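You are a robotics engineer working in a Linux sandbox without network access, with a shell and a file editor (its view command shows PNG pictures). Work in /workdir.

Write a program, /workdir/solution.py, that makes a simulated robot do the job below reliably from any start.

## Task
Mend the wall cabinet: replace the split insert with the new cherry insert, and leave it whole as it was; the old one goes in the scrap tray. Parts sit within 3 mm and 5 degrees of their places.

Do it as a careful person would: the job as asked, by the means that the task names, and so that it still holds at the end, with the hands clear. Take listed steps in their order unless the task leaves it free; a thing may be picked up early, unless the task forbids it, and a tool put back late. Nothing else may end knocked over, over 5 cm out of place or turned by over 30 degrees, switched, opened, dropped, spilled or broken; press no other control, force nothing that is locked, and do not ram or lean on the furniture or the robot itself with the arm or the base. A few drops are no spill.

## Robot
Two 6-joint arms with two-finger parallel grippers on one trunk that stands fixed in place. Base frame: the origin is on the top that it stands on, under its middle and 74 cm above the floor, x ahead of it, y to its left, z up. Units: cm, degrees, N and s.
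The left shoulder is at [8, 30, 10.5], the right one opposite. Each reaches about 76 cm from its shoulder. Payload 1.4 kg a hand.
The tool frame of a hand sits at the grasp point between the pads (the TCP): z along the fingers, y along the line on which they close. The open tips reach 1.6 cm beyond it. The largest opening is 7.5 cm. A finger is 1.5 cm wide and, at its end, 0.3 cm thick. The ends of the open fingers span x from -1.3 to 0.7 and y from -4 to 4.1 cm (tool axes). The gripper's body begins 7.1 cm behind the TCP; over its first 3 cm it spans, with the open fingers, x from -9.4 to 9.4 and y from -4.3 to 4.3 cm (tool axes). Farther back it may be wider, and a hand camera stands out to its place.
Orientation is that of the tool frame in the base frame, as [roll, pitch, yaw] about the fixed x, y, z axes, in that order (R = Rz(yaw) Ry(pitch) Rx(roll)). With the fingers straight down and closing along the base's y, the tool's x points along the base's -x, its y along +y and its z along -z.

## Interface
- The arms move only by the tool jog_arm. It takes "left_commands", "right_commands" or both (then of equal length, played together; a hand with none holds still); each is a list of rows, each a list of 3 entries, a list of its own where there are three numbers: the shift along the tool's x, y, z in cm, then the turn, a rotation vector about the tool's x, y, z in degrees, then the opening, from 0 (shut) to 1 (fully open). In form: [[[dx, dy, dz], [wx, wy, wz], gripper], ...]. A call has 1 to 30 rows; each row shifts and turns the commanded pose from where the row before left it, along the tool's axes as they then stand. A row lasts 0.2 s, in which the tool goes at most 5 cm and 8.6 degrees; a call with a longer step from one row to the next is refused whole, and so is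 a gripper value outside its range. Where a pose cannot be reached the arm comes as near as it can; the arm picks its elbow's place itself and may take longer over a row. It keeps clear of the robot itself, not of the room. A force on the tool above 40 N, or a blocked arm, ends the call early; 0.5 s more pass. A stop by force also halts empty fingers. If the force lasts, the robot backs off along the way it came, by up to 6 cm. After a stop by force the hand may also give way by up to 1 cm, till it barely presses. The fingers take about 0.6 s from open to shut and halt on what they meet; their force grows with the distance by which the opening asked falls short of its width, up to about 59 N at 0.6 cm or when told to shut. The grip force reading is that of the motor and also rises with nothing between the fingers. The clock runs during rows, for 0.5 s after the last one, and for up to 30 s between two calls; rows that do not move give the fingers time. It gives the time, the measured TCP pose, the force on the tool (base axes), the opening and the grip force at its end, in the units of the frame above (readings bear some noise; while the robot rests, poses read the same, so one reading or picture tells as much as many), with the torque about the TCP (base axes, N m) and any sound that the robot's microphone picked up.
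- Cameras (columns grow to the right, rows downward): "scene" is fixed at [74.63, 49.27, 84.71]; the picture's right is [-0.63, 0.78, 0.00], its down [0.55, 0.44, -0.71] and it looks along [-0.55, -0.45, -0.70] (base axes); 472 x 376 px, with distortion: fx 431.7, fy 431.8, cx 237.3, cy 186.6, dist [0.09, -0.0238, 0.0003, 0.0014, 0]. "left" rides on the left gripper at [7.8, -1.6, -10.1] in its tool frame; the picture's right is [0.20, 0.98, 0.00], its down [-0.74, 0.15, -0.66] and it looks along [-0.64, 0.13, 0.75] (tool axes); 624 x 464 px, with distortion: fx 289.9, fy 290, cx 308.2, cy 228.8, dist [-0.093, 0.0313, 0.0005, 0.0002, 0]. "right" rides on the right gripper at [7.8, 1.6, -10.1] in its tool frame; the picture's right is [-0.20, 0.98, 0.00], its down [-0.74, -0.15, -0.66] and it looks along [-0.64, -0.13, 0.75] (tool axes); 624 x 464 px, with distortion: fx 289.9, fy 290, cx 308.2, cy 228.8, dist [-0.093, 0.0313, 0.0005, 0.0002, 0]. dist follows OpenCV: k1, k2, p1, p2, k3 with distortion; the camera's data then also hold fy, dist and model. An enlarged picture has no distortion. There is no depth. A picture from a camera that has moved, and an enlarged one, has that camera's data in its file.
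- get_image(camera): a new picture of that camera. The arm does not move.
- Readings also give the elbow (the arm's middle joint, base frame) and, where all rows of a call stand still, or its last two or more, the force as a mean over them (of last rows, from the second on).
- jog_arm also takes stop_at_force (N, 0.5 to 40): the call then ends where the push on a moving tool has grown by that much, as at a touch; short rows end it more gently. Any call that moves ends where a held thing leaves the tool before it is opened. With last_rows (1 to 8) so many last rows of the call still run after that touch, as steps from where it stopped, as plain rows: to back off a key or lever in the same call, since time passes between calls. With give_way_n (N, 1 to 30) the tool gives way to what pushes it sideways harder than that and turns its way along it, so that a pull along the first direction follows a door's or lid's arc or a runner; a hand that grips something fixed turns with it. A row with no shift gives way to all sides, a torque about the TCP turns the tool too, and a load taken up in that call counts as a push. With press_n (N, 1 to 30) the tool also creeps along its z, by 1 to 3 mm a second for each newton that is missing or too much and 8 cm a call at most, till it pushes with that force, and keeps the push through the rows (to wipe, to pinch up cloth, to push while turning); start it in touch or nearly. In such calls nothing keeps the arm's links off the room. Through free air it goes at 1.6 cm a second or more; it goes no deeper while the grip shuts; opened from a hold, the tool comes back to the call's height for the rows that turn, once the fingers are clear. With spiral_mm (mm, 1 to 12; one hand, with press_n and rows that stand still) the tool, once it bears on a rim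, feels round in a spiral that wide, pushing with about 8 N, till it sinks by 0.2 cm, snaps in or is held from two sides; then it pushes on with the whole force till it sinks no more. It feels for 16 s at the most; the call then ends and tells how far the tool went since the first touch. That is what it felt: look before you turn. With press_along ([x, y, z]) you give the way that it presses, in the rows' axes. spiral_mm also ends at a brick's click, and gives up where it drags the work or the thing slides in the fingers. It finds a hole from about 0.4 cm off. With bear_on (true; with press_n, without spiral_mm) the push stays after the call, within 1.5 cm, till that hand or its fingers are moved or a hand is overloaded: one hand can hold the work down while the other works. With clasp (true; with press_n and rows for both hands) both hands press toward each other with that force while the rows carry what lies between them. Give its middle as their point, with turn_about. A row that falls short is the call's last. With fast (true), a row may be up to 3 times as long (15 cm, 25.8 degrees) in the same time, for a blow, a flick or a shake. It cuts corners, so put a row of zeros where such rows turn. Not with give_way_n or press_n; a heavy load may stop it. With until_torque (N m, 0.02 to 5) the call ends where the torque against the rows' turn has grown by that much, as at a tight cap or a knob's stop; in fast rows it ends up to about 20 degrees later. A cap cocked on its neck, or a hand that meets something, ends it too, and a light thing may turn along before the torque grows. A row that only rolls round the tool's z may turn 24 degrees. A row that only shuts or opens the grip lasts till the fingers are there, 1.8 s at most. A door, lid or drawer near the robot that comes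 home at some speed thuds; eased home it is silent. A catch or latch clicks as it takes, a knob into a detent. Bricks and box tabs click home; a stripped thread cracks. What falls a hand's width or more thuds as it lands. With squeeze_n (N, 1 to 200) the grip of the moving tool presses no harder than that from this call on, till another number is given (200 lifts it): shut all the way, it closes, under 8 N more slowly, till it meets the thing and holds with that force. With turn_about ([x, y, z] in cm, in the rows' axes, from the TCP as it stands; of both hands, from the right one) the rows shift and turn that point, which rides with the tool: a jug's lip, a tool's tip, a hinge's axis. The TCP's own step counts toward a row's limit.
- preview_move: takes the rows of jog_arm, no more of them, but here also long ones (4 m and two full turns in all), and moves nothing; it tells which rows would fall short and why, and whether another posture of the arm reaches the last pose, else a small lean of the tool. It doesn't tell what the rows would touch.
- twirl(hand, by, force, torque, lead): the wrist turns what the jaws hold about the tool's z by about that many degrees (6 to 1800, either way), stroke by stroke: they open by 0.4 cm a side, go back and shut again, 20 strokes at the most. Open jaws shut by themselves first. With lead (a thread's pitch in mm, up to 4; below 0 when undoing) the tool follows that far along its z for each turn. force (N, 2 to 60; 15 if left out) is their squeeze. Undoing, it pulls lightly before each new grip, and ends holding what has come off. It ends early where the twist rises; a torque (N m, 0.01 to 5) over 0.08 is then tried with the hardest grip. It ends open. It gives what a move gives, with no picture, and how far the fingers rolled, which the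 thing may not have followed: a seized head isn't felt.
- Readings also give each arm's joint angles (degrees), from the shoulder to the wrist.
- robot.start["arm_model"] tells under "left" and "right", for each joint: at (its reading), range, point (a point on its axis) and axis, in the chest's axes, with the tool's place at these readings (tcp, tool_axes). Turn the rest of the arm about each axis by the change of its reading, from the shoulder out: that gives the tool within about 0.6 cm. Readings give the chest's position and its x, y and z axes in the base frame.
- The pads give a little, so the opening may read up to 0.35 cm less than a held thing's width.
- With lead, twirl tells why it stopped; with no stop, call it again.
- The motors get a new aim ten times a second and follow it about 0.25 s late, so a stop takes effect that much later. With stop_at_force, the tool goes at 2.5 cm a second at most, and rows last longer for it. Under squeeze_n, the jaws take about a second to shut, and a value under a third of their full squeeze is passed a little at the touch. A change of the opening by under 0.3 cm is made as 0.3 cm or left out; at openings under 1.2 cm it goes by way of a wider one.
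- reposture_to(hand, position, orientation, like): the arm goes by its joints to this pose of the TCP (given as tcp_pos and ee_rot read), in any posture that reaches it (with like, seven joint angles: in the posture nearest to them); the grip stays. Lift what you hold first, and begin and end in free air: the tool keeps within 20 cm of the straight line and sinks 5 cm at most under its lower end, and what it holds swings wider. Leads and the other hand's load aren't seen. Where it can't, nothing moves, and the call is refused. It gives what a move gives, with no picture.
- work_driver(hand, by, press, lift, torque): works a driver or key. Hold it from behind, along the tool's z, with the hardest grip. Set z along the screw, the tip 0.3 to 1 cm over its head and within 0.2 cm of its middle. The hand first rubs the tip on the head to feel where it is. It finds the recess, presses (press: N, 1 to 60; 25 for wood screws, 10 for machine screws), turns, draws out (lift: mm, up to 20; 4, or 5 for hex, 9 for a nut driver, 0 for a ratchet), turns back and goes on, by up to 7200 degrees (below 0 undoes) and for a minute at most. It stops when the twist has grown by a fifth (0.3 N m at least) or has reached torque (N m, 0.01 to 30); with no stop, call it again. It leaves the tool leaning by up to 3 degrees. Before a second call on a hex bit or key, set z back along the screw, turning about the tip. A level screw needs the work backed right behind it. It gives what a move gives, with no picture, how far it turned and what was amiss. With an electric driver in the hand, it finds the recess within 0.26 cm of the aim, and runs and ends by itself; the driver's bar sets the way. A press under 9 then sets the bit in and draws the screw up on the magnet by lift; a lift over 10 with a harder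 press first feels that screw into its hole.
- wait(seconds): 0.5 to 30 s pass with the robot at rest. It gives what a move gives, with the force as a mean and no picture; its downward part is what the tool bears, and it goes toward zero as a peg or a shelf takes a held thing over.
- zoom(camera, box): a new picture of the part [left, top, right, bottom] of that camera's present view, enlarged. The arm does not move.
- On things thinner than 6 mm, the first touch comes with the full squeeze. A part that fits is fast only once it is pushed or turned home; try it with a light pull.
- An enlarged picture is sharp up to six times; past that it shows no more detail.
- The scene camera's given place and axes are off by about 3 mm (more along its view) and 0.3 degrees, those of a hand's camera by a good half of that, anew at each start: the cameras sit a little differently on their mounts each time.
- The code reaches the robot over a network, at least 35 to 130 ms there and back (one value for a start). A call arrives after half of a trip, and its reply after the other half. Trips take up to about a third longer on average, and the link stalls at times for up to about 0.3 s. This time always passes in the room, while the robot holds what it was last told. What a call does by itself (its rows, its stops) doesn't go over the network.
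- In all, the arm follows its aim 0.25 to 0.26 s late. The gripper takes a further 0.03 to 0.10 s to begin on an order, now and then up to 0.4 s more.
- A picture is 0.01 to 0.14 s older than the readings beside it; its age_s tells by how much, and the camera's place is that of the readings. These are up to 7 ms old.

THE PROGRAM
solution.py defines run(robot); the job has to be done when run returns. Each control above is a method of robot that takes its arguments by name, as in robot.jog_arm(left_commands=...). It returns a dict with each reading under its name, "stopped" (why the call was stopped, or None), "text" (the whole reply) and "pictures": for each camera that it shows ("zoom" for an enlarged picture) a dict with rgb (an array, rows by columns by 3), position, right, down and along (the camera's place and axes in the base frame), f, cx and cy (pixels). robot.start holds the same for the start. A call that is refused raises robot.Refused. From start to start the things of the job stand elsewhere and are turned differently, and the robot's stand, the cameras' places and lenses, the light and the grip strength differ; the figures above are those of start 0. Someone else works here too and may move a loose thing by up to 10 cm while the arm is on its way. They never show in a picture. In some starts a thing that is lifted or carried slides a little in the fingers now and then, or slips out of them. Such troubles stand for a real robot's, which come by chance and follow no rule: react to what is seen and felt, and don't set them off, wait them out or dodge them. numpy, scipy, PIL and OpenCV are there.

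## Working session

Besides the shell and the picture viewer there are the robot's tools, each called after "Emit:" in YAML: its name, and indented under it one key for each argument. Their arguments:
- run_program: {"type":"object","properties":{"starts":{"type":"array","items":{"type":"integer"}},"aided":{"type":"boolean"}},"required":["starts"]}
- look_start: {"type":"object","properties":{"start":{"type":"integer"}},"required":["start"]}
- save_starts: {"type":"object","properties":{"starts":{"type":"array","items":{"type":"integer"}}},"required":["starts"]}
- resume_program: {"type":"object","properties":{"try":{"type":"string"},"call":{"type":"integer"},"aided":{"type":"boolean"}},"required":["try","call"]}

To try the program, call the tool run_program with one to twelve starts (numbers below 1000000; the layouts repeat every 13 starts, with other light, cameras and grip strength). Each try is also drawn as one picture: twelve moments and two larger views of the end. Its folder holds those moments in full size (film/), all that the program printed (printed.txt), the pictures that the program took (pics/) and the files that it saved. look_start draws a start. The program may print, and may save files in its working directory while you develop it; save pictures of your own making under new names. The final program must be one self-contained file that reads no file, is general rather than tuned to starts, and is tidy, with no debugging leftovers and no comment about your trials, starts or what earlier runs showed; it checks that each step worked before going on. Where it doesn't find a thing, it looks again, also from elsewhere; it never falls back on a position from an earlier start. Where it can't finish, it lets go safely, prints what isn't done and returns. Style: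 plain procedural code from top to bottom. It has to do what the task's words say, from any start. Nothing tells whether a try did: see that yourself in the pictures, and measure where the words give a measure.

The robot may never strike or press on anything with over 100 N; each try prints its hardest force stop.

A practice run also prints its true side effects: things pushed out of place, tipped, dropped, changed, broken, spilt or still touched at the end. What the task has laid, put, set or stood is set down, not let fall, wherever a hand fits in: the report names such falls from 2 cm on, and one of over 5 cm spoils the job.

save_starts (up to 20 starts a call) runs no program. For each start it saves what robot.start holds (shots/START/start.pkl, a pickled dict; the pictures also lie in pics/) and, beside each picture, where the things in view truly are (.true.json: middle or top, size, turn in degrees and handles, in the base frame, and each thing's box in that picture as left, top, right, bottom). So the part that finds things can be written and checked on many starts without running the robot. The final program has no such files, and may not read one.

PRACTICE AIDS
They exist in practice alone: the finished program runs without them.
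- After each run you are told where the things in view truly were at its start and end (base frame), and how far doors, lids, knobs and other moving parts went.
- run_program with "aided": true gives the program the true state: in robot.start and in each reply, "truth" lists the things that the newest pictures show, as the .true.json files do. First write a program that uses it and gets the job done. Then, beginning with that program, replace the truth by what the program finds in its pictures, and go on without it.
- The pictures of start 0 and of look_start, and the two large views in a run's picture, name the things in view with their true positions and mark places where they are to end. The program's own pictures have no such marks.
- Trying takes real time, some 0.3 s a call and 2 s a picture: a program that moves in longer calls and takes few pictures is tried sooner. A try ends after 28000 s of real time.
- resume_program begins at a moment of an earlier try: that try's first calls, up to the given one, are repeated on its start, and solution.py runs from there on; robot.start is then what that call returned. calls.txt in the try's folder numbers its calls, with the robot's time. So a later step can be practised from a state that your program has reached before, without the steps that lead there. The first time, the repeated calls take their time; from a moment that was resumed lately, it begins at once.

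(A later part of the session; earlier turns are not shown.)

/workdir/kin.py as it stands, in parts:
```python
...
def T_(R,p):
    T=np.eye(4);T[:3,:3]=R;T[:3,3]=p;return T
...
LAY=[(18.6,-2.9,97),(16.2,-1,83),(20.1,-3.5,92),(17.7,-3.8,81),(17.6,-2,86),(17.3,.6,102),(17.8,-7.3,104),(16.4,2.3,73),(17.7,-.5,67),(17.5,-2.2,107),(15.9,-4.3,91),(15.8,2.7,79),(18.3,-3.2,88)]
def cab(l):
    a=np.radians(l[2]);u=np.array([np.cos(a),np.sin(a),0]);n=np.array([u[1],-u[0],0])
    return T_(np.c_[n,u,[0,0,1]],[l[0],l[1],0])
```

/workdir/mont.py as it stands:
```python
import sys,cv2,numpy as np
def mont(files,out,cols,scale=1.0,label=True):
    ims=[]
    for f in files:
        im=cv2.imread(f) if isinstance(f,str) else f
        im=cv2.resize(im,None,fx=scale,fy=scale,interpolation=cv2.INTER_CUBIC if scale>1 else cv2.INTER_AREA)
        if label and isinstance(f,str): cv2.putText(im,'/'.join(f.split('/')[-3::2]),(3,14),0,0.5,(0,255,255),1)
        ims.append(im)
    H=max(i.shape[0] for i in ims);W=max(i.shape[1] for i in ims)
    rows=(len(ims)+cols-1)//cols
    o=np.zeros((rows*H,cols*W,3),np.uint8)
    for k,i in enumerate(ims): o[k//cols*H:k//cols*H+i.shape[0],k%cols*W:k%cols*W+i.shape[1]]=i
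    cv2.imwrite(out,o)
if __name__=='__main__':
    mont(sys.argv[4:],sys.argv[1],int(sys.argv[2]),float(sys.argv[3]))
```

Emit:
run_program:
  starts: [6]

```text
start 6: the program ran to its end; ended at 59 s after 72 calls; force stops 0; side effects: none; picture: runs/003_start6/film.png
truly, at the start (base frame, cm): wall cabinet carcass middle [17.8, -7.3, 10.7], turned 104.0 degrees; long rail middle [22.3, -6.2, 2.2], turned 104.0 degrees; long rail middle [22.3, -6.2, 19.6], turned 104.0 degrees; tenoned rail middle [22.3, -6.2, 10.9], turned 104.0 degrees; long stile middle [25.6, -18.9, 10.9], turned -76.0 degrees; long stile middle [19.0, 6.6, 10.9], turned 104.0 degrees; short muntin middle [22.3, -6.2, 15.2], turned 104.0 degrees; cherry insert middle [23.9, -12.5, 6.5], turned 104.0 degrees; cherry insert middle [23.9, -12.5, 15.1], turned 104.0 degrees; cherry insert middle [29.0, 22.2, 3.7], turned 90.0 degrees; cabinet top board middle [17.8, -7.3, 22.4], turned 104.0 degrees; split insert middle [20.6, 0.2, 15.1], turned 104.0 degrees; scrap tray middle [21.7, 36.5, 1.1], turned 90.0 degrees; duster middle [15.0, 63.9, 1.9], its own corners [[3.6, 60.3, 0.1], [13.1, 63.7, 0.1], [24.8, 75.0, 0.1], [16.6, 56.1, 0.1]], 27% lying open
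truly, at the end (base frame, cm): wall cabinet carcass middle [17.8, -7.3, 10.7], turned 104.0 degrees; long rail middle [22.3, -6.2, 2.2], turned 104.0 degrees; long rail middle [22.3, -6.2, 19.6], turned 104.0 degrees; tenoned rail middle [22.3, -6.2, 10.9], turned 104.0 degrees; long stile middle [25.6, -18.9, 10.9], turned -76.0 degrees; short muntin middle [22.3, -6.2, 6.6], turned 104.0 degrees; long stile middle [19.0, 6.6, 10.9], turned 104.0 degrees; short muntin middle [22.3, -6.2, 15.2], turned 104.0 degrees; cherry insert middle [23.9, -12.5, 6.5], turned 104.0 degrees; cherry insert middle [23.9, -12.5, 15.1], turned 104.0 degrees; cherry insert middle [29.0, 22.2, 3.7], turned 90.0 degrees; cabinet top board middle [17.8, -7.3, 22.4], turned 104.0 degrees; split insert middle [20.6, 0.2, 15.1], turned 104.0 degrees; scrap tray middle [21.7, 36.5, 1.1], turned 90.0 degrees; duster middle [15.0, 63.9, 1.9], its own corners [[3.6, 60.3, 0.1], [13.1, 63.7, 0.1], [24.8, 75.0, 0.1], [16.6, 56.1, 0.1]], 27% lying open
.6, 180.0] [5.1, -0.1, 2.1] [0.6, 25.9, 0.0, 74.1, 81.6, 89.7, 0.6] 7.5
38.9 None [39.51, -29.52, 12.0] [179.7, -1.8, 179.9] [2.3, -0.3, 1.0] [0.6, 25.8, 0.0, 74.4, 81.6, 89.7, 0.6] 7.5
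39.7 None [39.38, -29.5, 12.0] [179.7, -1.8, -180.0] [4.3, 0.0, 1.2] [0.6, 25.5, 0.0, 74.8, 81.5, 89.7, 0.6] 7.5
40.5 None [39.29, -29.56, 11.96] [179.7, -1.8, 179.9] [3.8, 1.5, 2.2] [0.5, 25.3, 0.0, 75.2, 81.4, 89.7, 0.6] 7.5
41.3 None [39.12, -29.57, 11.96] [179.7, -1.8, 179.9] [2.3, 0.4, 0.0] [0.5, 24.8, 0.0, 75.8, 81.2, 89.7, 0.6] 7.5
42.2 None [39.11, -29.56, 11.96] [179.7, -1.9, 179.9] [1.8, 0.0, 0.5] [0.5, 24.9, 0.0, 75.8, 81.3, 89.7, 0.6] 7.5
43.0 None [39.02, -29.48, 12.07] [179.7, -1.7, -179.9] [5.1, -0.1, 2.0] [0.7, 24.5, 0.0, 76.0, 81.2, 89.7, 0.6] 7.5
43.8 None [38.96, -29.56, 12.06] [179.7, -1.8, -180.0] [1.2, 0.1, 1.1] [0.5, 24.4, 0.0, 76.2, 81.2, 89.7, 0.6] 7.5
44.7 None [38.82, -29.53, 12.11] [179.7, -1.8, -180.0] [6.8, 0.4, 1.3] [0.5, 24.1, 0.0, 76.6, 81.1, 89.7, 0.6] 7.5
45.5 None [38.89, -29.53, 12.04] [179.7, -1.7, 180.0] [1.6, 0.2, 0.9] [0.5, 24.1, 0.0, 76.6, 81.0, 89.7, 0.6] 7.5
46.3 None [38.87, -29.54, 12.05] [179.7, -1.7, 180.0] [-0.3, 0.2, -0.5] [0.5, 24.1, 0.0, 76.6, 81.0, 89.7, 0.6] 7.5
47.1 None [38.95, -29.56, 12.13] [179.7, -1.5, 179.9] [-1.2, 0.2, -0.5] [0.5, 24.2, 0.0, 76.3, 81.0, 89.7, 0.6] 7.5
48.0 None [39.12, -29.58, 12.18] [179.7, -1.3, 179.9] [-2.3, 1.5, -0.3] [0.5, 24.3, 0.0, 75.9, 81.0, 89.7, 0.6] 7.5
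48.8 None [39.13, -29.58, 12.18] [179.7, -1.3, 179.9] [-0.6, 0.3, -1.8] [0.5, 24.3, 0.0, 75.9, 81.0, 89.7, 0.6] 7.5
49.6 None [39.22, -29.54, 12.12] [179.7, -1.2, -180.0] [-1.8, 0.9, -0.9] [0.6, 24.5, 0.0, 75.7, 81.0, 89.7, 0.6] 7.5
50.4 None [39.35, -29.52, 12.2] [179.7, -1.2, -180.0] [-1.2, 0.6, -0.8] [0.6, 24.8, 0.0, 75.2, 81.2, 89.7, 0.6] 7.5
51.3 None [39.52, -29.57, 12.12] [179.7, -1.2, 179.9] [-3.3, 0.6, -1.2] [0.5, 25.2, 0.0, 74.7, 81.2, 89.7, 0.6] 7.5
52.2 None [39.61, -29.59, 12.09] [179.7, -1.3, 179.9] [-1.1, 0.0, -0.6] [0.5, 25.5, 0.0, 74.4, 81.3, 89.7, 0.6] 7.5
53.0 None [39.77, -29.56, 12.14] [179.7, -1.2, 179.9] [-2.3, 0.5, -1.6] [0.5, 25.9, 0.0, 73.8, 81.6, 89.7, 0.6] 7.5
54.6 None [39.85, -29.59, 13.78] [-179.0, -1.7, 140.5] [-2.1, 0.3, -1.9] [-3.7, 25.0, 0.0, 71.4, 85.6, 89.8, 35.8] 7.5
57.4 None [39.82, -29.71, 14.0] [178.7, -1.2, -140.7] [3.6, -0.1, 1.9] [4.5, 24.9, 0.0, 71.0, 85.8, 89.6, -34.7] 7.5
59.0 None [39.72, -29.78, 14.04] [178.5, -0.8, -124.5] [1.6, -0.9, 0.9] [5.9, 22.5, 0.0, 74.3, 84.9, 89.6, -49.6] 0.0
```

```bash
cd /workdir; d=$(ls -d runs/* | tail -1); cat $d/printed.txt; python3 mont.py v/a.png 2 1.8 $d/pics/*zoom.png
```

```text
0.0 None [39.77, -29.62, 12.09] [179.7, -1.4, 180.0] [0.0, -0.4, 0.2] [0.4, 26.1, 0.0, 73.6, 81.7, 89.7, 0.4] 7.5
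1.0 None [39.78, -29.6, 12.08] [179.7, -1.4, 180.0] [0.7, 0.0, -0.3] [0.5, 26.1, 0.0, 73.6, 81.7, 89.7, 0.4] 7.5
1.8 None [39.78, -29.6, 12.08] [179.7, -1.4, 180.0] [-0.2, 0.7, -0.2] [0.5, 26.1, 0.0, 73.6, 81.7, 89.7, 0.4] 7.5
2.6 None [39.78, -29.6, 12.08] [179.7, -1.4, 180.0] [-0.4, 0.4, 0.2] [0.5, 26.1, 0.0, 73.6, 81.7, 89.7, 0.4] 7.5
3.5 None [39.77, -29.6, 12.08] [179.7, -1.4, 180.0] [0.2, -0.6, -0.3] [0.5, 26.1, 0.0, 73.6, 81.7, 89.7, 0.4] 7.5
4.3 None [39.74, -29.59, 12.09] [179.7, -1.5, -179.9] [-0.9, 0.4, -1.0] [0.5, 26.1, 0.0, 73.6, 81.8, 89.7, 0.4] 7.5
5.1 None [39.68, -29.58, 12.12] [179.7, -1.6, -179.9] [-4.7, -0.3, -2.5] [0.5, 26.1, 0.0, 73.5, 82.0, 89.7, 0.4] 7.5
6.0 None [39.69, -29.6, 12.14] [179.7, -1.6, -179.9] [-1.3, -0.4, -0.7] [0.5, 26.1, 0.0, 73.5, 82.0, 89.7, 0.4] 7.5
6.8 None [39.69, -29.58, 12.28] [179.7, -1.6, -179.9] [-0.6, -0.1, -1.7] [0.5, 26.1, 0.0, 73.2, 82.3, 89.7, 0.4] 7.5
7.6 None [39.68, -29.58, 12.3] [179.7, -1.6, -179.9] [-1.2, 0.2, -0.6] [0.5, 26.1, 0.0, 73.2, 82.3, 89.7, 0.4] 7.5
8.4 None [39.76, -29.54, 12.66] [179.7, -1.3, -179.9] [-0.8, 0.0, -0.8] [0.6, 26.0, 0.0, 72.3, 83.0, 89.7, 0.4] 7.5
9.2 None [39.72, -29.66, 12.77] [179.7, -1.4, -180.0] [-0.4, 0.6, 0.1] [0.3, 26.0, 0.0, 72.1, 83.2, 89.7, 0.4] 7.5
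10.1 None [39.75, -29.61, 12.79] [179.7, -1.4, -179.9] [-2.0, -0.9, -0.2] [0.5, 26.1, 0.0, 72.0, 83.3, 89.7, 0.4] 7.5
10.9 None [39.73, -29.61, 12.84] [179.7, -1.4, -179.9] [-1.7, 0.3, -1.2] [0.5, 26.1, 0.0, 71.9, 83.4, 89.7, 0.4] 7.5
11.7 None [39.77, -29.62, 13.07] [179.7, -1.2, -180.0] [-1.5, 0.8, -0.3] [0.4, 26.1, 0.0, 71.3, 83.8, 89.7, 0.4] 7.5
12.6 None [39.79, -29.59, 13.07] [179.7, -1.2, -180.0] [-0.8, 0.4, -0.1] [0.5, 26.1, 0.0, 71.3, 83.7, 89.7, 0.4] 7.5
13.4 None [39.81, -29.59, 13.06] [179.7, -1.1, -179.9] [-0.1, -0.3, -0.1] [0.5, 26.1, 0.0, 71.3, 83.7, 89.7, 0.4] 7.5
14.2 None [39.71, -29.61, 12.88] [179.7, -1.4, 180.0] [1.1, -0.3, 0.2] [0.4, 26.1, 0.0, 71.8, 83.5, 89.7, 0.4] 7.5
15.0 None [39.68, -29.59, 12.65] [179.7, -1.6, 180.0] [0.9, -0.8, 0.5] [0.5, 26.1, 0.0, 72.4, 83.1, 89.7, 0.4] 7.5
15.9 None [39.69, -29.63, 12.64] [179.7, -1.5, -180.0] [1.2, -0.2, -0.3] [0.4, 26.1, 0.0, 72.4, 83.1, 89.7, 0.4] 7.5
16.7 None [39.67, -29.61, 12.49] [179.7, -1.6, -180.0] [1.3, 0.0, -0.1] [0.4, 26.1, 0.0, 72.8, 82.8, 89.7, 0.4] 7.5
17.5 None [39.72, -29.64, 12.45] [179.7, -1.5, 180.0] [0.9, -0.3, 0.9] [0.4, 26.1, 0.0, 72.8, 82.6, 89.7, 0.4] 7.5
18.3 None [39.7, -29.61, 12.28] [179.7, -1.6, -180.0] [2.1, 0.4, 1.5] [0.5, 26.1, 0.0, 73.1, 82.3, 89.7, 0.4] 7.5
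19.1 None [39.69, -29.61, 12.26] [179.7, -1.6, -180.0] [-1.0, -0.7, -0.3] [0.5, 26.1, 0.0, 73.1, 82.3, 89.7, 0.4] 7.5
20.0 None [39.77, -29.55, 12.21] [179.7, -1.4, -179.9] [1.9, -0.9, 0.0] [0.5, 26.1, 0.0, 73.3, 82.0, 89.7, 0.4] 7.5
20.8 None [39.68, -29.54, 12.1] [179.7, -1.7, -179.9] [1.1, 0.3, 0.2] [0.6, 26.1, 0.0, 73.6, 82.0, 89.7, 0.5] 7.5
21.6 None [39.68, -29.49, 12.1] [179.7, -1.7, -179.9] [1.2, -0.8, 0.6] [0.6, 26.1, 0.0, 73.6, 81.9, 89.7, 0.5] 7.5
22.4 None [39.66, -29.41, 12.09] [179.7, -1.7, -179.9] [-0.3, 0.0, 0.2] [0.7, 26.1, 0.0, 73.6, 82.0, 89.7, 0.7] 7.5
23.2 None [39.67, -29.32, 12.1] [179.7, -1.7, -179.9] [1.1, -0.6, -0.4] [0.9, 26.1, 0.0, 73.6, 82.0, 89.7, 0.8] 7.5
24.1 None [39.68, -29.23, 12.11] [179.7, -1.7, -179.9] [0.1, -0.5, 0.2] [1.0, 26.1, 0.0, 73.6, 82.0, 89.6, 0.9] 7.5
24.9 None [39.68, -29.13, 12.1] [179.7, -1.7, -179.9] [-0.2, -1.3, -1.1] [1.2, 26.1, 0.0, 73.6, 82.0, 89.6, 1.1] 7.5
25.7 None [39.67, -29.05, 12.1] [179.7, -1.7, -179.9] [0.3, 0.5, -0.5] [1.3, 26.1, 0.0, 73.6, 82.0, 89.6, 1.2] 7.5
26.5 None [39.67, -28.94, 12.11] [179.7, -1.7, -179.9] [0.5, -0.3, 0.8] [1.5, 26.1, 0.0, 73.6, 82.0, 89.6, 1.3] 7.5
27.4 None [39.67, -28.85, 12.12] [179.7, -1.7, -179.9] [0.7, -0.1, 0.5] [1.6, 26.1, 0.0, 73.6, 82.0, 89.6, 1.5] 7.5
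28.2 None [39.64, -28.76, 12.08] [179.7, -1.7, -179.9] [0.4, -1.4, 0.1] [1.7, 26.1, 0.0, 73.6, 82.0, 89.6, 1.6] 7.5
29.0 None [39.64, -28.77, 12.08] [179.7, -1.7, -179.9] [0.8, 0.1, 0.1] [1.7, 26.1, 0.0, 73.6, 82.0, 89.6, 1.6] 7.5
29.8 None [39.66, -28.83, 12.1] [179.7, -1.7, -179.9] [-0.2, 1.6, -0.1] [1.6, 26.1, 0.0, 73.6, 82.0, 89.6, 1.5] 7.5
30.6 None [39.68, -28.91, 12.1] [179.7, -1.7, -180.0] [0.8, -0.1, 0.2] [1.5, 26.1, 0.0, 73.6, 81.9, 89.6, 1.5] 7.5
31.5 None [39.68, -28.93, 12.1] [179.7, -1.7, 179.9] [0.7, -0.6, -0.2] [1.5, 26.1, 0.0, 73.6, 82.0, 89.6, 1.5] 7.5
32.3 None [39.66, -29.0, 12.1] [179.7, -1.7, 180.0] [0.8, 0.4, 0.3] [1.3, 26.1, 0.0, 73.6, 82.0, 89.6, 1.4] 7.5
33.1 None [39.66, -29.1, 12.11] [179.7, -1.7, 180.0] [0.2, 1.2, 1.9] [1.2, 26.1, 0.0, 73.6, 82.0, 89.6, 1.2] 7.5
33.9 None [39.68, -29.2, 12.09] [179.7, -1.7, 180.0] [0.7, 0.4, 0.4] [1.1, 26.1, 0.0, 73.6, 82.0, 89.7, 1.1] 7.5
34.8 None [39.69, -29.27, 12.02] [179.7, -1.6, 180.0] [2.1, 0.1, 1.5] [0.9, 26.1, 0.0, 73.8, 81.7, 89.7, 1.0] 7.5
35.6 None [39.7, -29.4, 12.02] [179.7, -1.6, 180.0] [1.7, 0.1, 0.8] [0.7, 26.1, 0.0, 73.8, 81.7, 89.7, 0.8] 7.5
36.4 None [39.66, -29.53, 12.03] [179.7, -1.8, 179.9] [-4.7, -0.7, -2.9] [0.5, 26.1, 0.0, 73.8, 81.9, 89.7, 0.6] 7.5
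37.2 None [39.71, -29.49, 12.05] [179.7, -1.6, 180.0] [1.8, 0.7, 1.4] [0.6, 26.1, 0.0, 73.8, 81.7, 89.7, 0.6] 7.5
38.1 None [39.65, -29.48, 12.0] [179.7, -1.6, 180.0] [5.1, -0.1, 2.1] [0.6, 25.9, 0.0, 74.1, 81.6, 89.7, 0.6] 7.5
38.9 None [39.51, -29.52, 12.0] [179.7, -1.8, 179.9] [2.3, -0.3, 1.0] [0.6, 25.8, 0.0, 74.4, 81.6, 89.7, 0.6] 7.5
39.7 None [39.38, -29.5, 12.0] [179.7, -1.8, -180.0] [4.3, 0.0, 1.2] [0.6, 25.5, 0.0, 74.8, 81.5, 89.7, 0.6] 7.5
40.5 None [39.29, -29.56, 11.96] [179.7, -1.8, 179.9] [3.8, 1.5, 2.2] [0.5, 25.3, 0.0, 75.2, 81.4, 89.7, 0.6] 7.5
41.3 None [39.12, -29.57, 11.96] [179.7, -1.8, 179.9] [2.3, 0.4, 0.0] [0.5, 24.8, 0.0, 75.8, 81.2, 89.7, 0.6] 7.5
42.2 None [39.11, -29.56, 11.96] [179.7, -1.9, 179.9] [1.8, 0.0, 0.5] [0.5, 24.9, 0.0, 75.8, 81.3, 89.7, 0.6] 7.5
43.0 None [39.02, -29.48, 12.07] [179.7, -1.7, -179.9] [5.1, -0.1, 2.0] [0.7, 24.5, 0.0, 76.0, 81.2, 89.7, 0.6] 7.5
43.8 None [38.96, -29.56, 12.06] [179.7, -1.8, -180.0] [1.2, 0.1, 1.1] [0.5, 24.4, 0.0, 76.2, 81.2, 89.7, 0.6] 7.5
44.7 None [38.82, -29.53, 12.11] [179.7, -1.8, -180.0] [6.8, 0.4, 1.3] [0.5, 24.1, 0.0, 76.6, 81.1, 89.7, 0.6] 7.5
45.5 None [38.89, -29.53, 12.04] [179.7, -1.7, 180.0] [1.6, 0.2, 0.9] [0.5, 24.1, 0.0, 76.6, 81.0, 89.7, 0.6] 7.5
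46.3 None [38.87, -29.54, 12.05] [179.7, -1.7, 180.0] [-0.3, 0.2, -0.5] [0.5, 24.1, 0.0, 76.6, 81.0, 89.7, 0.6] 7.5
47.1 None [38.95, -29.56, 12.13] [179.7, -1.5, 179.9] [-1.2, 0.2, -0.5] [0.5, 24.2, 0.0, 76.3, 81.0, 89.7, 0.6] 7.5
48.0 None [39.12, -29.58, 12.18] [179.7, -1.3, 179.9] [-2.3, 1.5, -0.3] [0.5, 24.3, 0.0, 75.9, 81.0, 89.7, 0.6] 7.5
48.8 None [39.13, -29.58, 12.18] [179.7, -1.3, 179.9] [-0.6, 0.3, -1.8] [0.5, 24.3, 0.0, 75.9, 81.0, 89.7, 0.6] 7.5
49.6 None [39.22, -29.54, 12.12] [179.7, -1.2, -180.0] [-1.8, 0.9, -0.9] [0.6, 24.5, 0.0, 75.7, 81.0, 89.7, 0.6] 7.5
50.4 None [39.35, -29.52, 12.2] [179.7, -1.2, -180.0] [-1.2, 0.6, -0.8] [0.6, 24.8, 0.0, 75.2, 81.2, 89.7, 0.6] 7.5
51.3 None [39.52, -29.57, 12.12] [179.7, -1.2, 179.9] [-3.3, 0.6, -1.2] [0.5, 25.2, 0.0, 74.7, 81.2, 89.7, 0.6] 7.5
52.2 None [39.61, -29.59, 12.09] [179.7, -1.3, 179.9] [-1.1, 0.0, -0.6] [0.5, 25.5, 0.0, 74.4, 81.3, 89.7, 0.6] 7.5
53.0 None [39.77, -29.56, 12.14] [179.7, -1.2, 179.9] [-2.3, 0.5, -1.6] [0.5, 25.9, 0.0, 73.8, 81.6, 89.7, 0.6] 7.5
54.6 None [39.85, -29.59, 13.78] [-179.0, -1.7, 140.5] [-2.1, 0.3, -1.9] [-3.7, 25.0, 0.0, 71.4, 85.6, 89.8, 35.8] 7.5
57.4 None [39.82, -29.71, 14.0] [178.7, -1.2, -140.7] [3.6, -0.1, 1.9] [4.5, 24.9, 0.0, 71.0, 85.8, 89.6, -34.7] 7.5
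59.0 None [39.72, -29.78, 14.04] [178.5, -0.8, -124.5] [1.6, -0.9, 0.9] [5.9, 22.5, 0.0, 74.3, 84.9, 89.6, -49.6] 0.0
```

View /workdir/v/a.png

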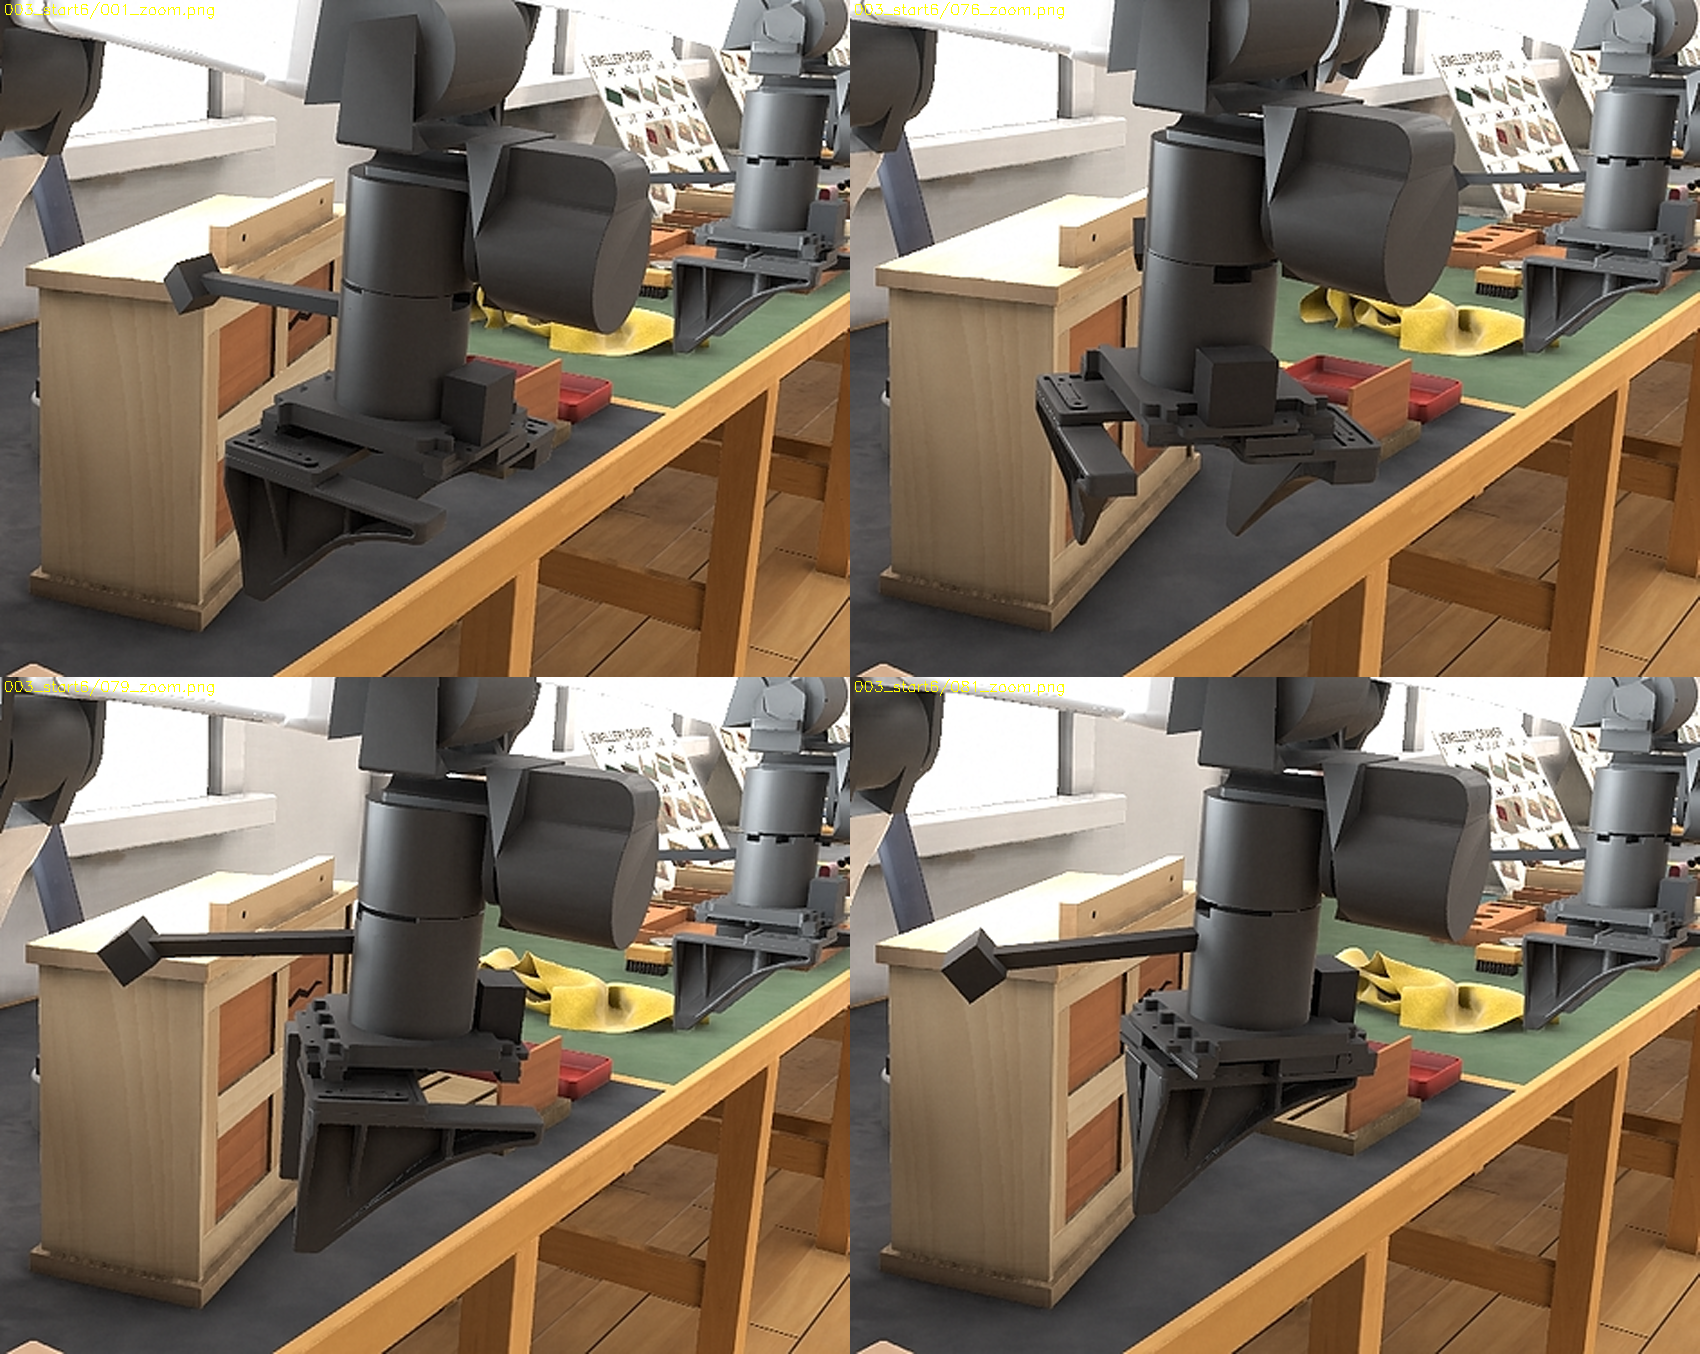

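```bash
cd /workdir; ls runs/003_start6/pics | head -20; ls runs/003_start6/pics | wc -l; cat > dv.py <<'E'
import json,cv2,numpy as np,glob,pickle
from kin import *
np.set_printoptions(precision=2,suppress=True,linewidth=200)
def load(png):
    d=json.load(open(png[:-4]+'.json'));d={k:(np.array(v) if isinstance(v,list) else v) for k,v in d.items()}
    d['rgb']=cv2.imread(png)[:,:,::-1].copy();return d
def camT(p):
    return T_(Rot.from_matrix(np.c_[p['right'],p['down'],p['along']]).as_matrix(),p['position'])
def ray(p,uv):
    K=np.array([[p['f'],0,p['cx']],[0,p.get('fy',p['f']),p['cy']],[0,0,1.]])
    x=cv2.undistortPoints(np.array([[uv]],float),K,np.array(p.get('dist',np.zeros(5)),float))[0,0]
    return np.r_[x,1]
def hit(p,uv,axis,val,T=None):
    T=camT(p) if T is None else T
    d=T[:3,:3]@ray(p,uv);o=T[:3,3];return o+d*(val-o[axis])/d[axis]
E
cat > /tmp/a.py <<'E'
import sys;sys.path.insert(0,'/workdir')
from dv import *
C=cab(LAY[0])
p=load('runs/002_start0/pics/008_zoom.png');T=np.linalg.inv(C)@camT(p)
f=lambda x,y:(x/1.7,(y-639)/1.7)
for n,uv,ax,v in(('top corner',(447,1024),0,6),('bot corner',(445,1061),0,6),('rear corner',(709,708),0,-6),('rib front top',(265,825),2,24.3),('rib rear top',(291,793),2,24.3),('side front outer',(428,1100),0,5.7)):
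    print(n,hit(p,f(*uv),ax,v,T))
p=load('shots/0/pics/000_scene.png')
for n,uv,z in(('table edge',(222,570),0),('table edge2',(1000,1110),0),('mat corner',(1008,1088),0),('mat corner back',(1372,537),0),('mat right edge',(140,400),0),('mat right edge',(515,195),0),('rack',(252,497),1.5),('rack',(275,520),1.5),('rack',(405,403),1.5),('sheet',(497,290),0),('sheet',(785,435),0)):
    print(n,hit(p,(uv[0]/3,uv[1]/3),2,z))
# top-down mosaics
out=[]
for s in (1,3,4,7,8,9):
    p=load(f'shots/{s}/pics/000_scene.png');T=camT(p)
    X,Y=np.meshgrid(np.arange(50,-30,-.28),np.arange(70,-95,-.28),indexing='ij')
    P=(np.c_[X.ravel(),Y.ravel(),0*X.ravel()]-T[:3,3])@T[:3,:3]
    K=np.array([[p['f'],0,p['cx']],[0,p['fy'],p['cy']],[0,0,1.]])
    uv=cv2.projectPoints(P,np.zeros(3),np.zeros(3),K,p['dist'])[0].reshape(*X.shape,2).astype(np.float32)
    im=cv2.remap(p['rgb'][:,:,::-1].copy(),uv[...,0],uv[...,1],cv2.INTER_CUBIC)
    for x in range(-20,50,10):cv2.line(im,(0,int((50-x)/.28)),(8,int((50-x)/.28)),(0,255,255));cv2.putText(im,str(x),(10,int((50-x)/.28)+4),0,.35,(0,255,255))
    for y in range(-90,70,10):cv2.line(im,(int((70-y)/.28),0),(int((70-y)/.28),8),(0,255,255));cv2.putText(im,str(y),(int((70-y)/.28)-10,20),0,.35,(0,255,255))
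    out.append(im)
from mont import mont
mont(out,'v/a.png',2,1.3)
E
python3 /tmp/a.py
```

```text
000_left.json
000_left.png
000_right.json
000_right.png
000_scene.json
000_scene.png
001_zoom.json
001_zoom.png
076_zoom.json
076_zoom.png
079_zoom.json
079_zoom.png
081_zoom.json
081_zoom.png
082_right.json
082_right.png
16
top corner [ 6.   15.57 21.45]
bot corner [ 6.   15.57 20.34]
rear corner [-6.   15.56 21.38]
rib front top [ 5.41 10.71 24.3 ]
rib rear top [ 4.27 10.65 24.3 ]
side front outer [ 5.7  15.05 18.59]
table edge [ 37.22 -38.29   0.  ]
table edge2 [35.56 41.48  0.  ]
mat corner [34.   41.19  0.  ]
mat corner back [-32.48  41.25   0.  ]
mat right edge [ 27.16 -65.59   0.  ]
mat right edge [-27.69 -65.71   0.  ]
rack [ 30.15 -42.71   1.5 ]
rack [ 30.82 -38.45   1.5 ]
rack [ 11.33 -42.51   1.5 ]
sheet [-10.91 -51.96   0.  ]
sheet [-10.74  -9.92   0.  ]
```

View /workdir/v/a.png

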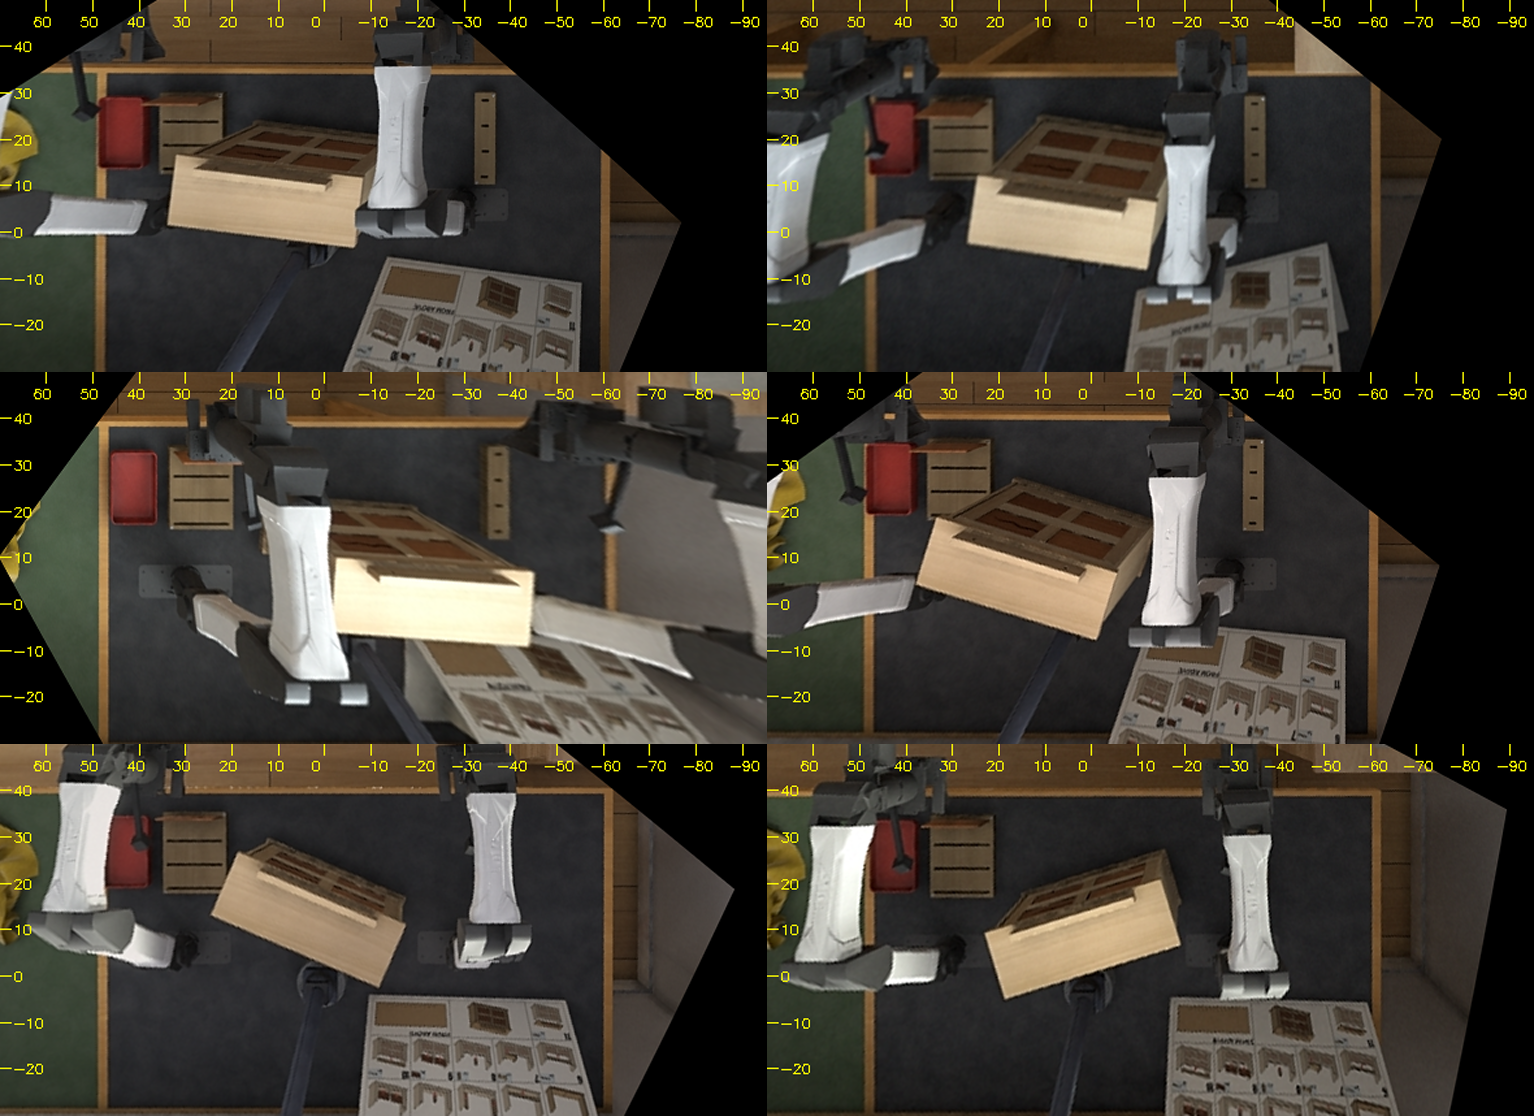

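```bash
mkdir -p /workdir/src && cd /workdir && cat > src/a_base.py <<'E'
import cv2
import numpy as np
from scipy.spatial.transform import Rotation

HANDS = ("left", "right")
JOINTS = [0, 1, 3, 4, 5, 6]
UP = np.array([0.0, 0.0, 1.0])
inv = np.linalg.inv
norm = np.linalg.norm


class Trouble(Exception):
    """The job cannot go on."""


# ---------------------------------------------------------------- poses

def pose(p=(0, 0, 0), R=np.eye(3)):
    T = np.eye(4)
    T[:3, :3], T[:3, 3] = R, p
    return T


def rot(degrees):
    return Rotation.from_rotvec(degrees, degrees=True).as_matrix()


def flat(x, y, yaw, z=0.0):
    return pose((x, y, z), rot((0, 0, yaw)))


def twist(v):
    """Pose from a shift (cm) and a rotation vector (degrees)."""
    return pose(v[:3], rot(v[3:]))


def untwist(T):
    return np.r_[T[:3, 3], Rotation.from_matrix(T[:3, :3]).as_rotvec(degrees=True)]


def twists(V):
    T = np.tile(np.eye(4), (len(V), 1, 1))
    T[:, :3, :3], T[:, :3, 3] = rot(V[:, 3:]), V[:, :3]
    return T


def apply(T, P):
    return np.asarray(P, float) @ T[:3, :3].T + T[:3, 3]


def shifted(T, d):
    return pose(d) @ T


def unit(v):
    return np.asarray(v, float) / norm(v)


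def heading(T):
    return np.degrees(np.arctan2(T[1, 0], T[0, 0]))


def between(A, B, t):
    d = untwist(inv(A) @ B)
    return A @ twist(d * t)


# ---------------------------------------------------------------- arm model

def arm_model(start, hand):
    m = start["arm_model"][hand]
    chest = pose(start["chest position"], np.array(start["chest axes"]).T)
    axes = np.array(m["axis"])[JOINTS] @ chest[:3, :3].T
    tool = pose(m["tcp"], Rotation.from_matrix(np.array(m["tool_axes"]).T).as_matrix())
    return {"at": np.array(m["at"])[JOINTS], "range": np.array(m["range"])[JOINTS],
            "point": apply(chest, np.array(m["point"])[JOINTS]),
            "axis": axes / norm(axes, axis=1)[:, None], "tool": chest @ tool,
            "side": 1 if hand == "left" else -1}


def chain(arm, Q):
    """For rows of joint angles: tool poses, and each joint's point and axis."""
    Q = np.atleast_2d(Q)
    T = np.tile(np.eye(4), (len(Q), 1, 1))
    points, axes = [], []
    for i in range(6):
        p, a = arm["point"][i], arm["axis"][i]
        points.append(T[:, :3, :3] @ p + T[:, :3, 3])
        axes.append(T[:, :3, :3] @ a)
        step = twists(np.c_[np.zeros((len(Q), 3)), np.outer(Q[:, i] - arm["at"][i], a)])
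        step[:, :3, 3] = p - step[:, :3, :3] @ p
        T = T @ step
    return T @ arm["tool"], np.stack(points, 1), np.stack(axes, 1)


def solve(arm, T, q):
    """Joint angles for tool poses, and how many degrees they keep from the joints' ends."""
    T = np.reshape(T, (-1, 4, 4))
    Q = np.broadcast_to(np.asarray(q, float), (len(T), 6)).copy()
    for _ in range(40):
        F, P, A = chain(arm, Q)
        turn = Rotation.from_matrix(T[:, :3, :3] @ F[:, :3, :3].transpose(0, 2, 1)).as_rotvec()
        e = np.c_[T[:, :3, 3] - F[:, :3, 3], 20 * turn]
        if norm(e, axis=1).max() < 2e-3:
            break
        J = np.concatenate([np.cross(A, F[:, None, :3, 3] - P), 20 * A], 2)
        d = np.degrees(np.linalg.solve(J @ J.transpose(0, 2, 1) + 0.5 * np.eye(6), J @ e[..., None])[..., 0])
        Q += d * np.minimum(1, 20 / (np.abs(d).max(1, keepdims=True) + 1e-9))
    margin = np.minimum(Q - arm["range"][:, 0], arm["range"][:, 1] - Q).min(1)
    return Q, np.where(norm(e, axis=1) < 0.05, margin, -99.0)


def arm_balls(arm, Q, gap=7.5):
    """Balls that cover the arm: middles for each row of joint angles, and radii."""
    T, P, A = chain(arm, Q)
    g, s = gap / 2, arm["side"]
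    hand = [(-4.4, 0, -10, 3.3), (-4.4, 0, -13.5, 3.3), (-4.4, 0, -17, 3.5),
            (8.4, -1.7 * s, -10.8, 1.6), (5.5, -1.3 * s, -11.1, 1.2), (2, -0.8 * s, -11.5, 1.4)]
    for y in (-1, 1):
        hand += [(-0.3, y * (g + 0.2), 0.7, 1.0), (-0.8, y * (g + 0.5), -1.6, 1.5), (-1.4, y * (g + 0.9), -4.4, 2.1),
                 (-4.8, y * (g + 0.9), -5.2, 2.0), (-8.2, y * (g + 0.9), -5.8, 1.6),
                 (-1.5, y * 2.8, -7.6, 2.3), (-7.2, y * 2.8, -7.8, 2.5)]
    hand = np.array(hand)
    middles = [np.einsum("nij,kj->nki", T[:, :3, :3], hand[:, :3]) + T[:, None, :3, 3]]
    outward = -s * -A[:, 4]
    middles.append(np.stack([P[:, 4] + 2.5 * outward, P[:, 3]], 1))
    fore = P[:, 3] - P[:, 2]
    over = np.cross(fore, A[:, 2]) / 25
    middles.append(np.stack([P[:, 2] + t * fore + 5.5 * (1 - t) * over for t in (0.15, 0.35, 0.55, 0.75)], 1))
    middles.append(np.stack([P[:, 1] + t * (P[:, 2] - P[:, 1]) for t in (0.4, 0.6, 0.8, 1.0)], 1))
    return np.concatenate(middles, 1), np.r_[hand[:, 3], 4.2, 4.5, [4.2] * 4, 4, 4, 4, 5]
E
cat > /tmp/a.py <<'E'
import sys;sys.path.insert(0,'/workdir/src');sys.path.insert(0,'/workdir')
import dv,pickle
from a_base import *
st=pickle.load(open('shots/6/start.pkl','rb'))
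p=st['pictures']['scene'];im=cv2.resize(p['rgb'][:,:,::-1],None,fx=2.5,fy=2.5,interpolation=cv2.INTER_CUBIC)
for h in HANDS:
    a=arm_model(st,h);M,R=arm_balls(a,a['at']);P=apply(inv(dv.camT(p)),M[0])
    K=np.array([[p['f'],0,p['cx']],[0,p['fy'],p['cy']],[0,0,1.]])
    uv=cv2.projectPoints(P,np.zeros(3),np.zeros(3),K,p['dist'])[0][:,0]
    for u,r,z in zip(uv,R,P[:,2]):cv2.circle(im,tuple((u*2.5).astype(int)),int(r/z*p['f']*2.5),(0,255,0),1)
    T=pose(st[h+'_tcp_pos'],Rotation.from_euler('xyz',st[h+'_ee_rot'],degrees=True).as_matrix())
    print(untwist(inv(T)@dv.camT(st['pictures'][h])))
cv2.imwrite('v/a.png',im)
E
python3 /tmp/a.py
```

```text
[  7.91  -1.63 -10.13 -34.27 -28.03  74.8 ]
[  7.87   1.52 -10.12 -29.47 -36.28  96.87]
```

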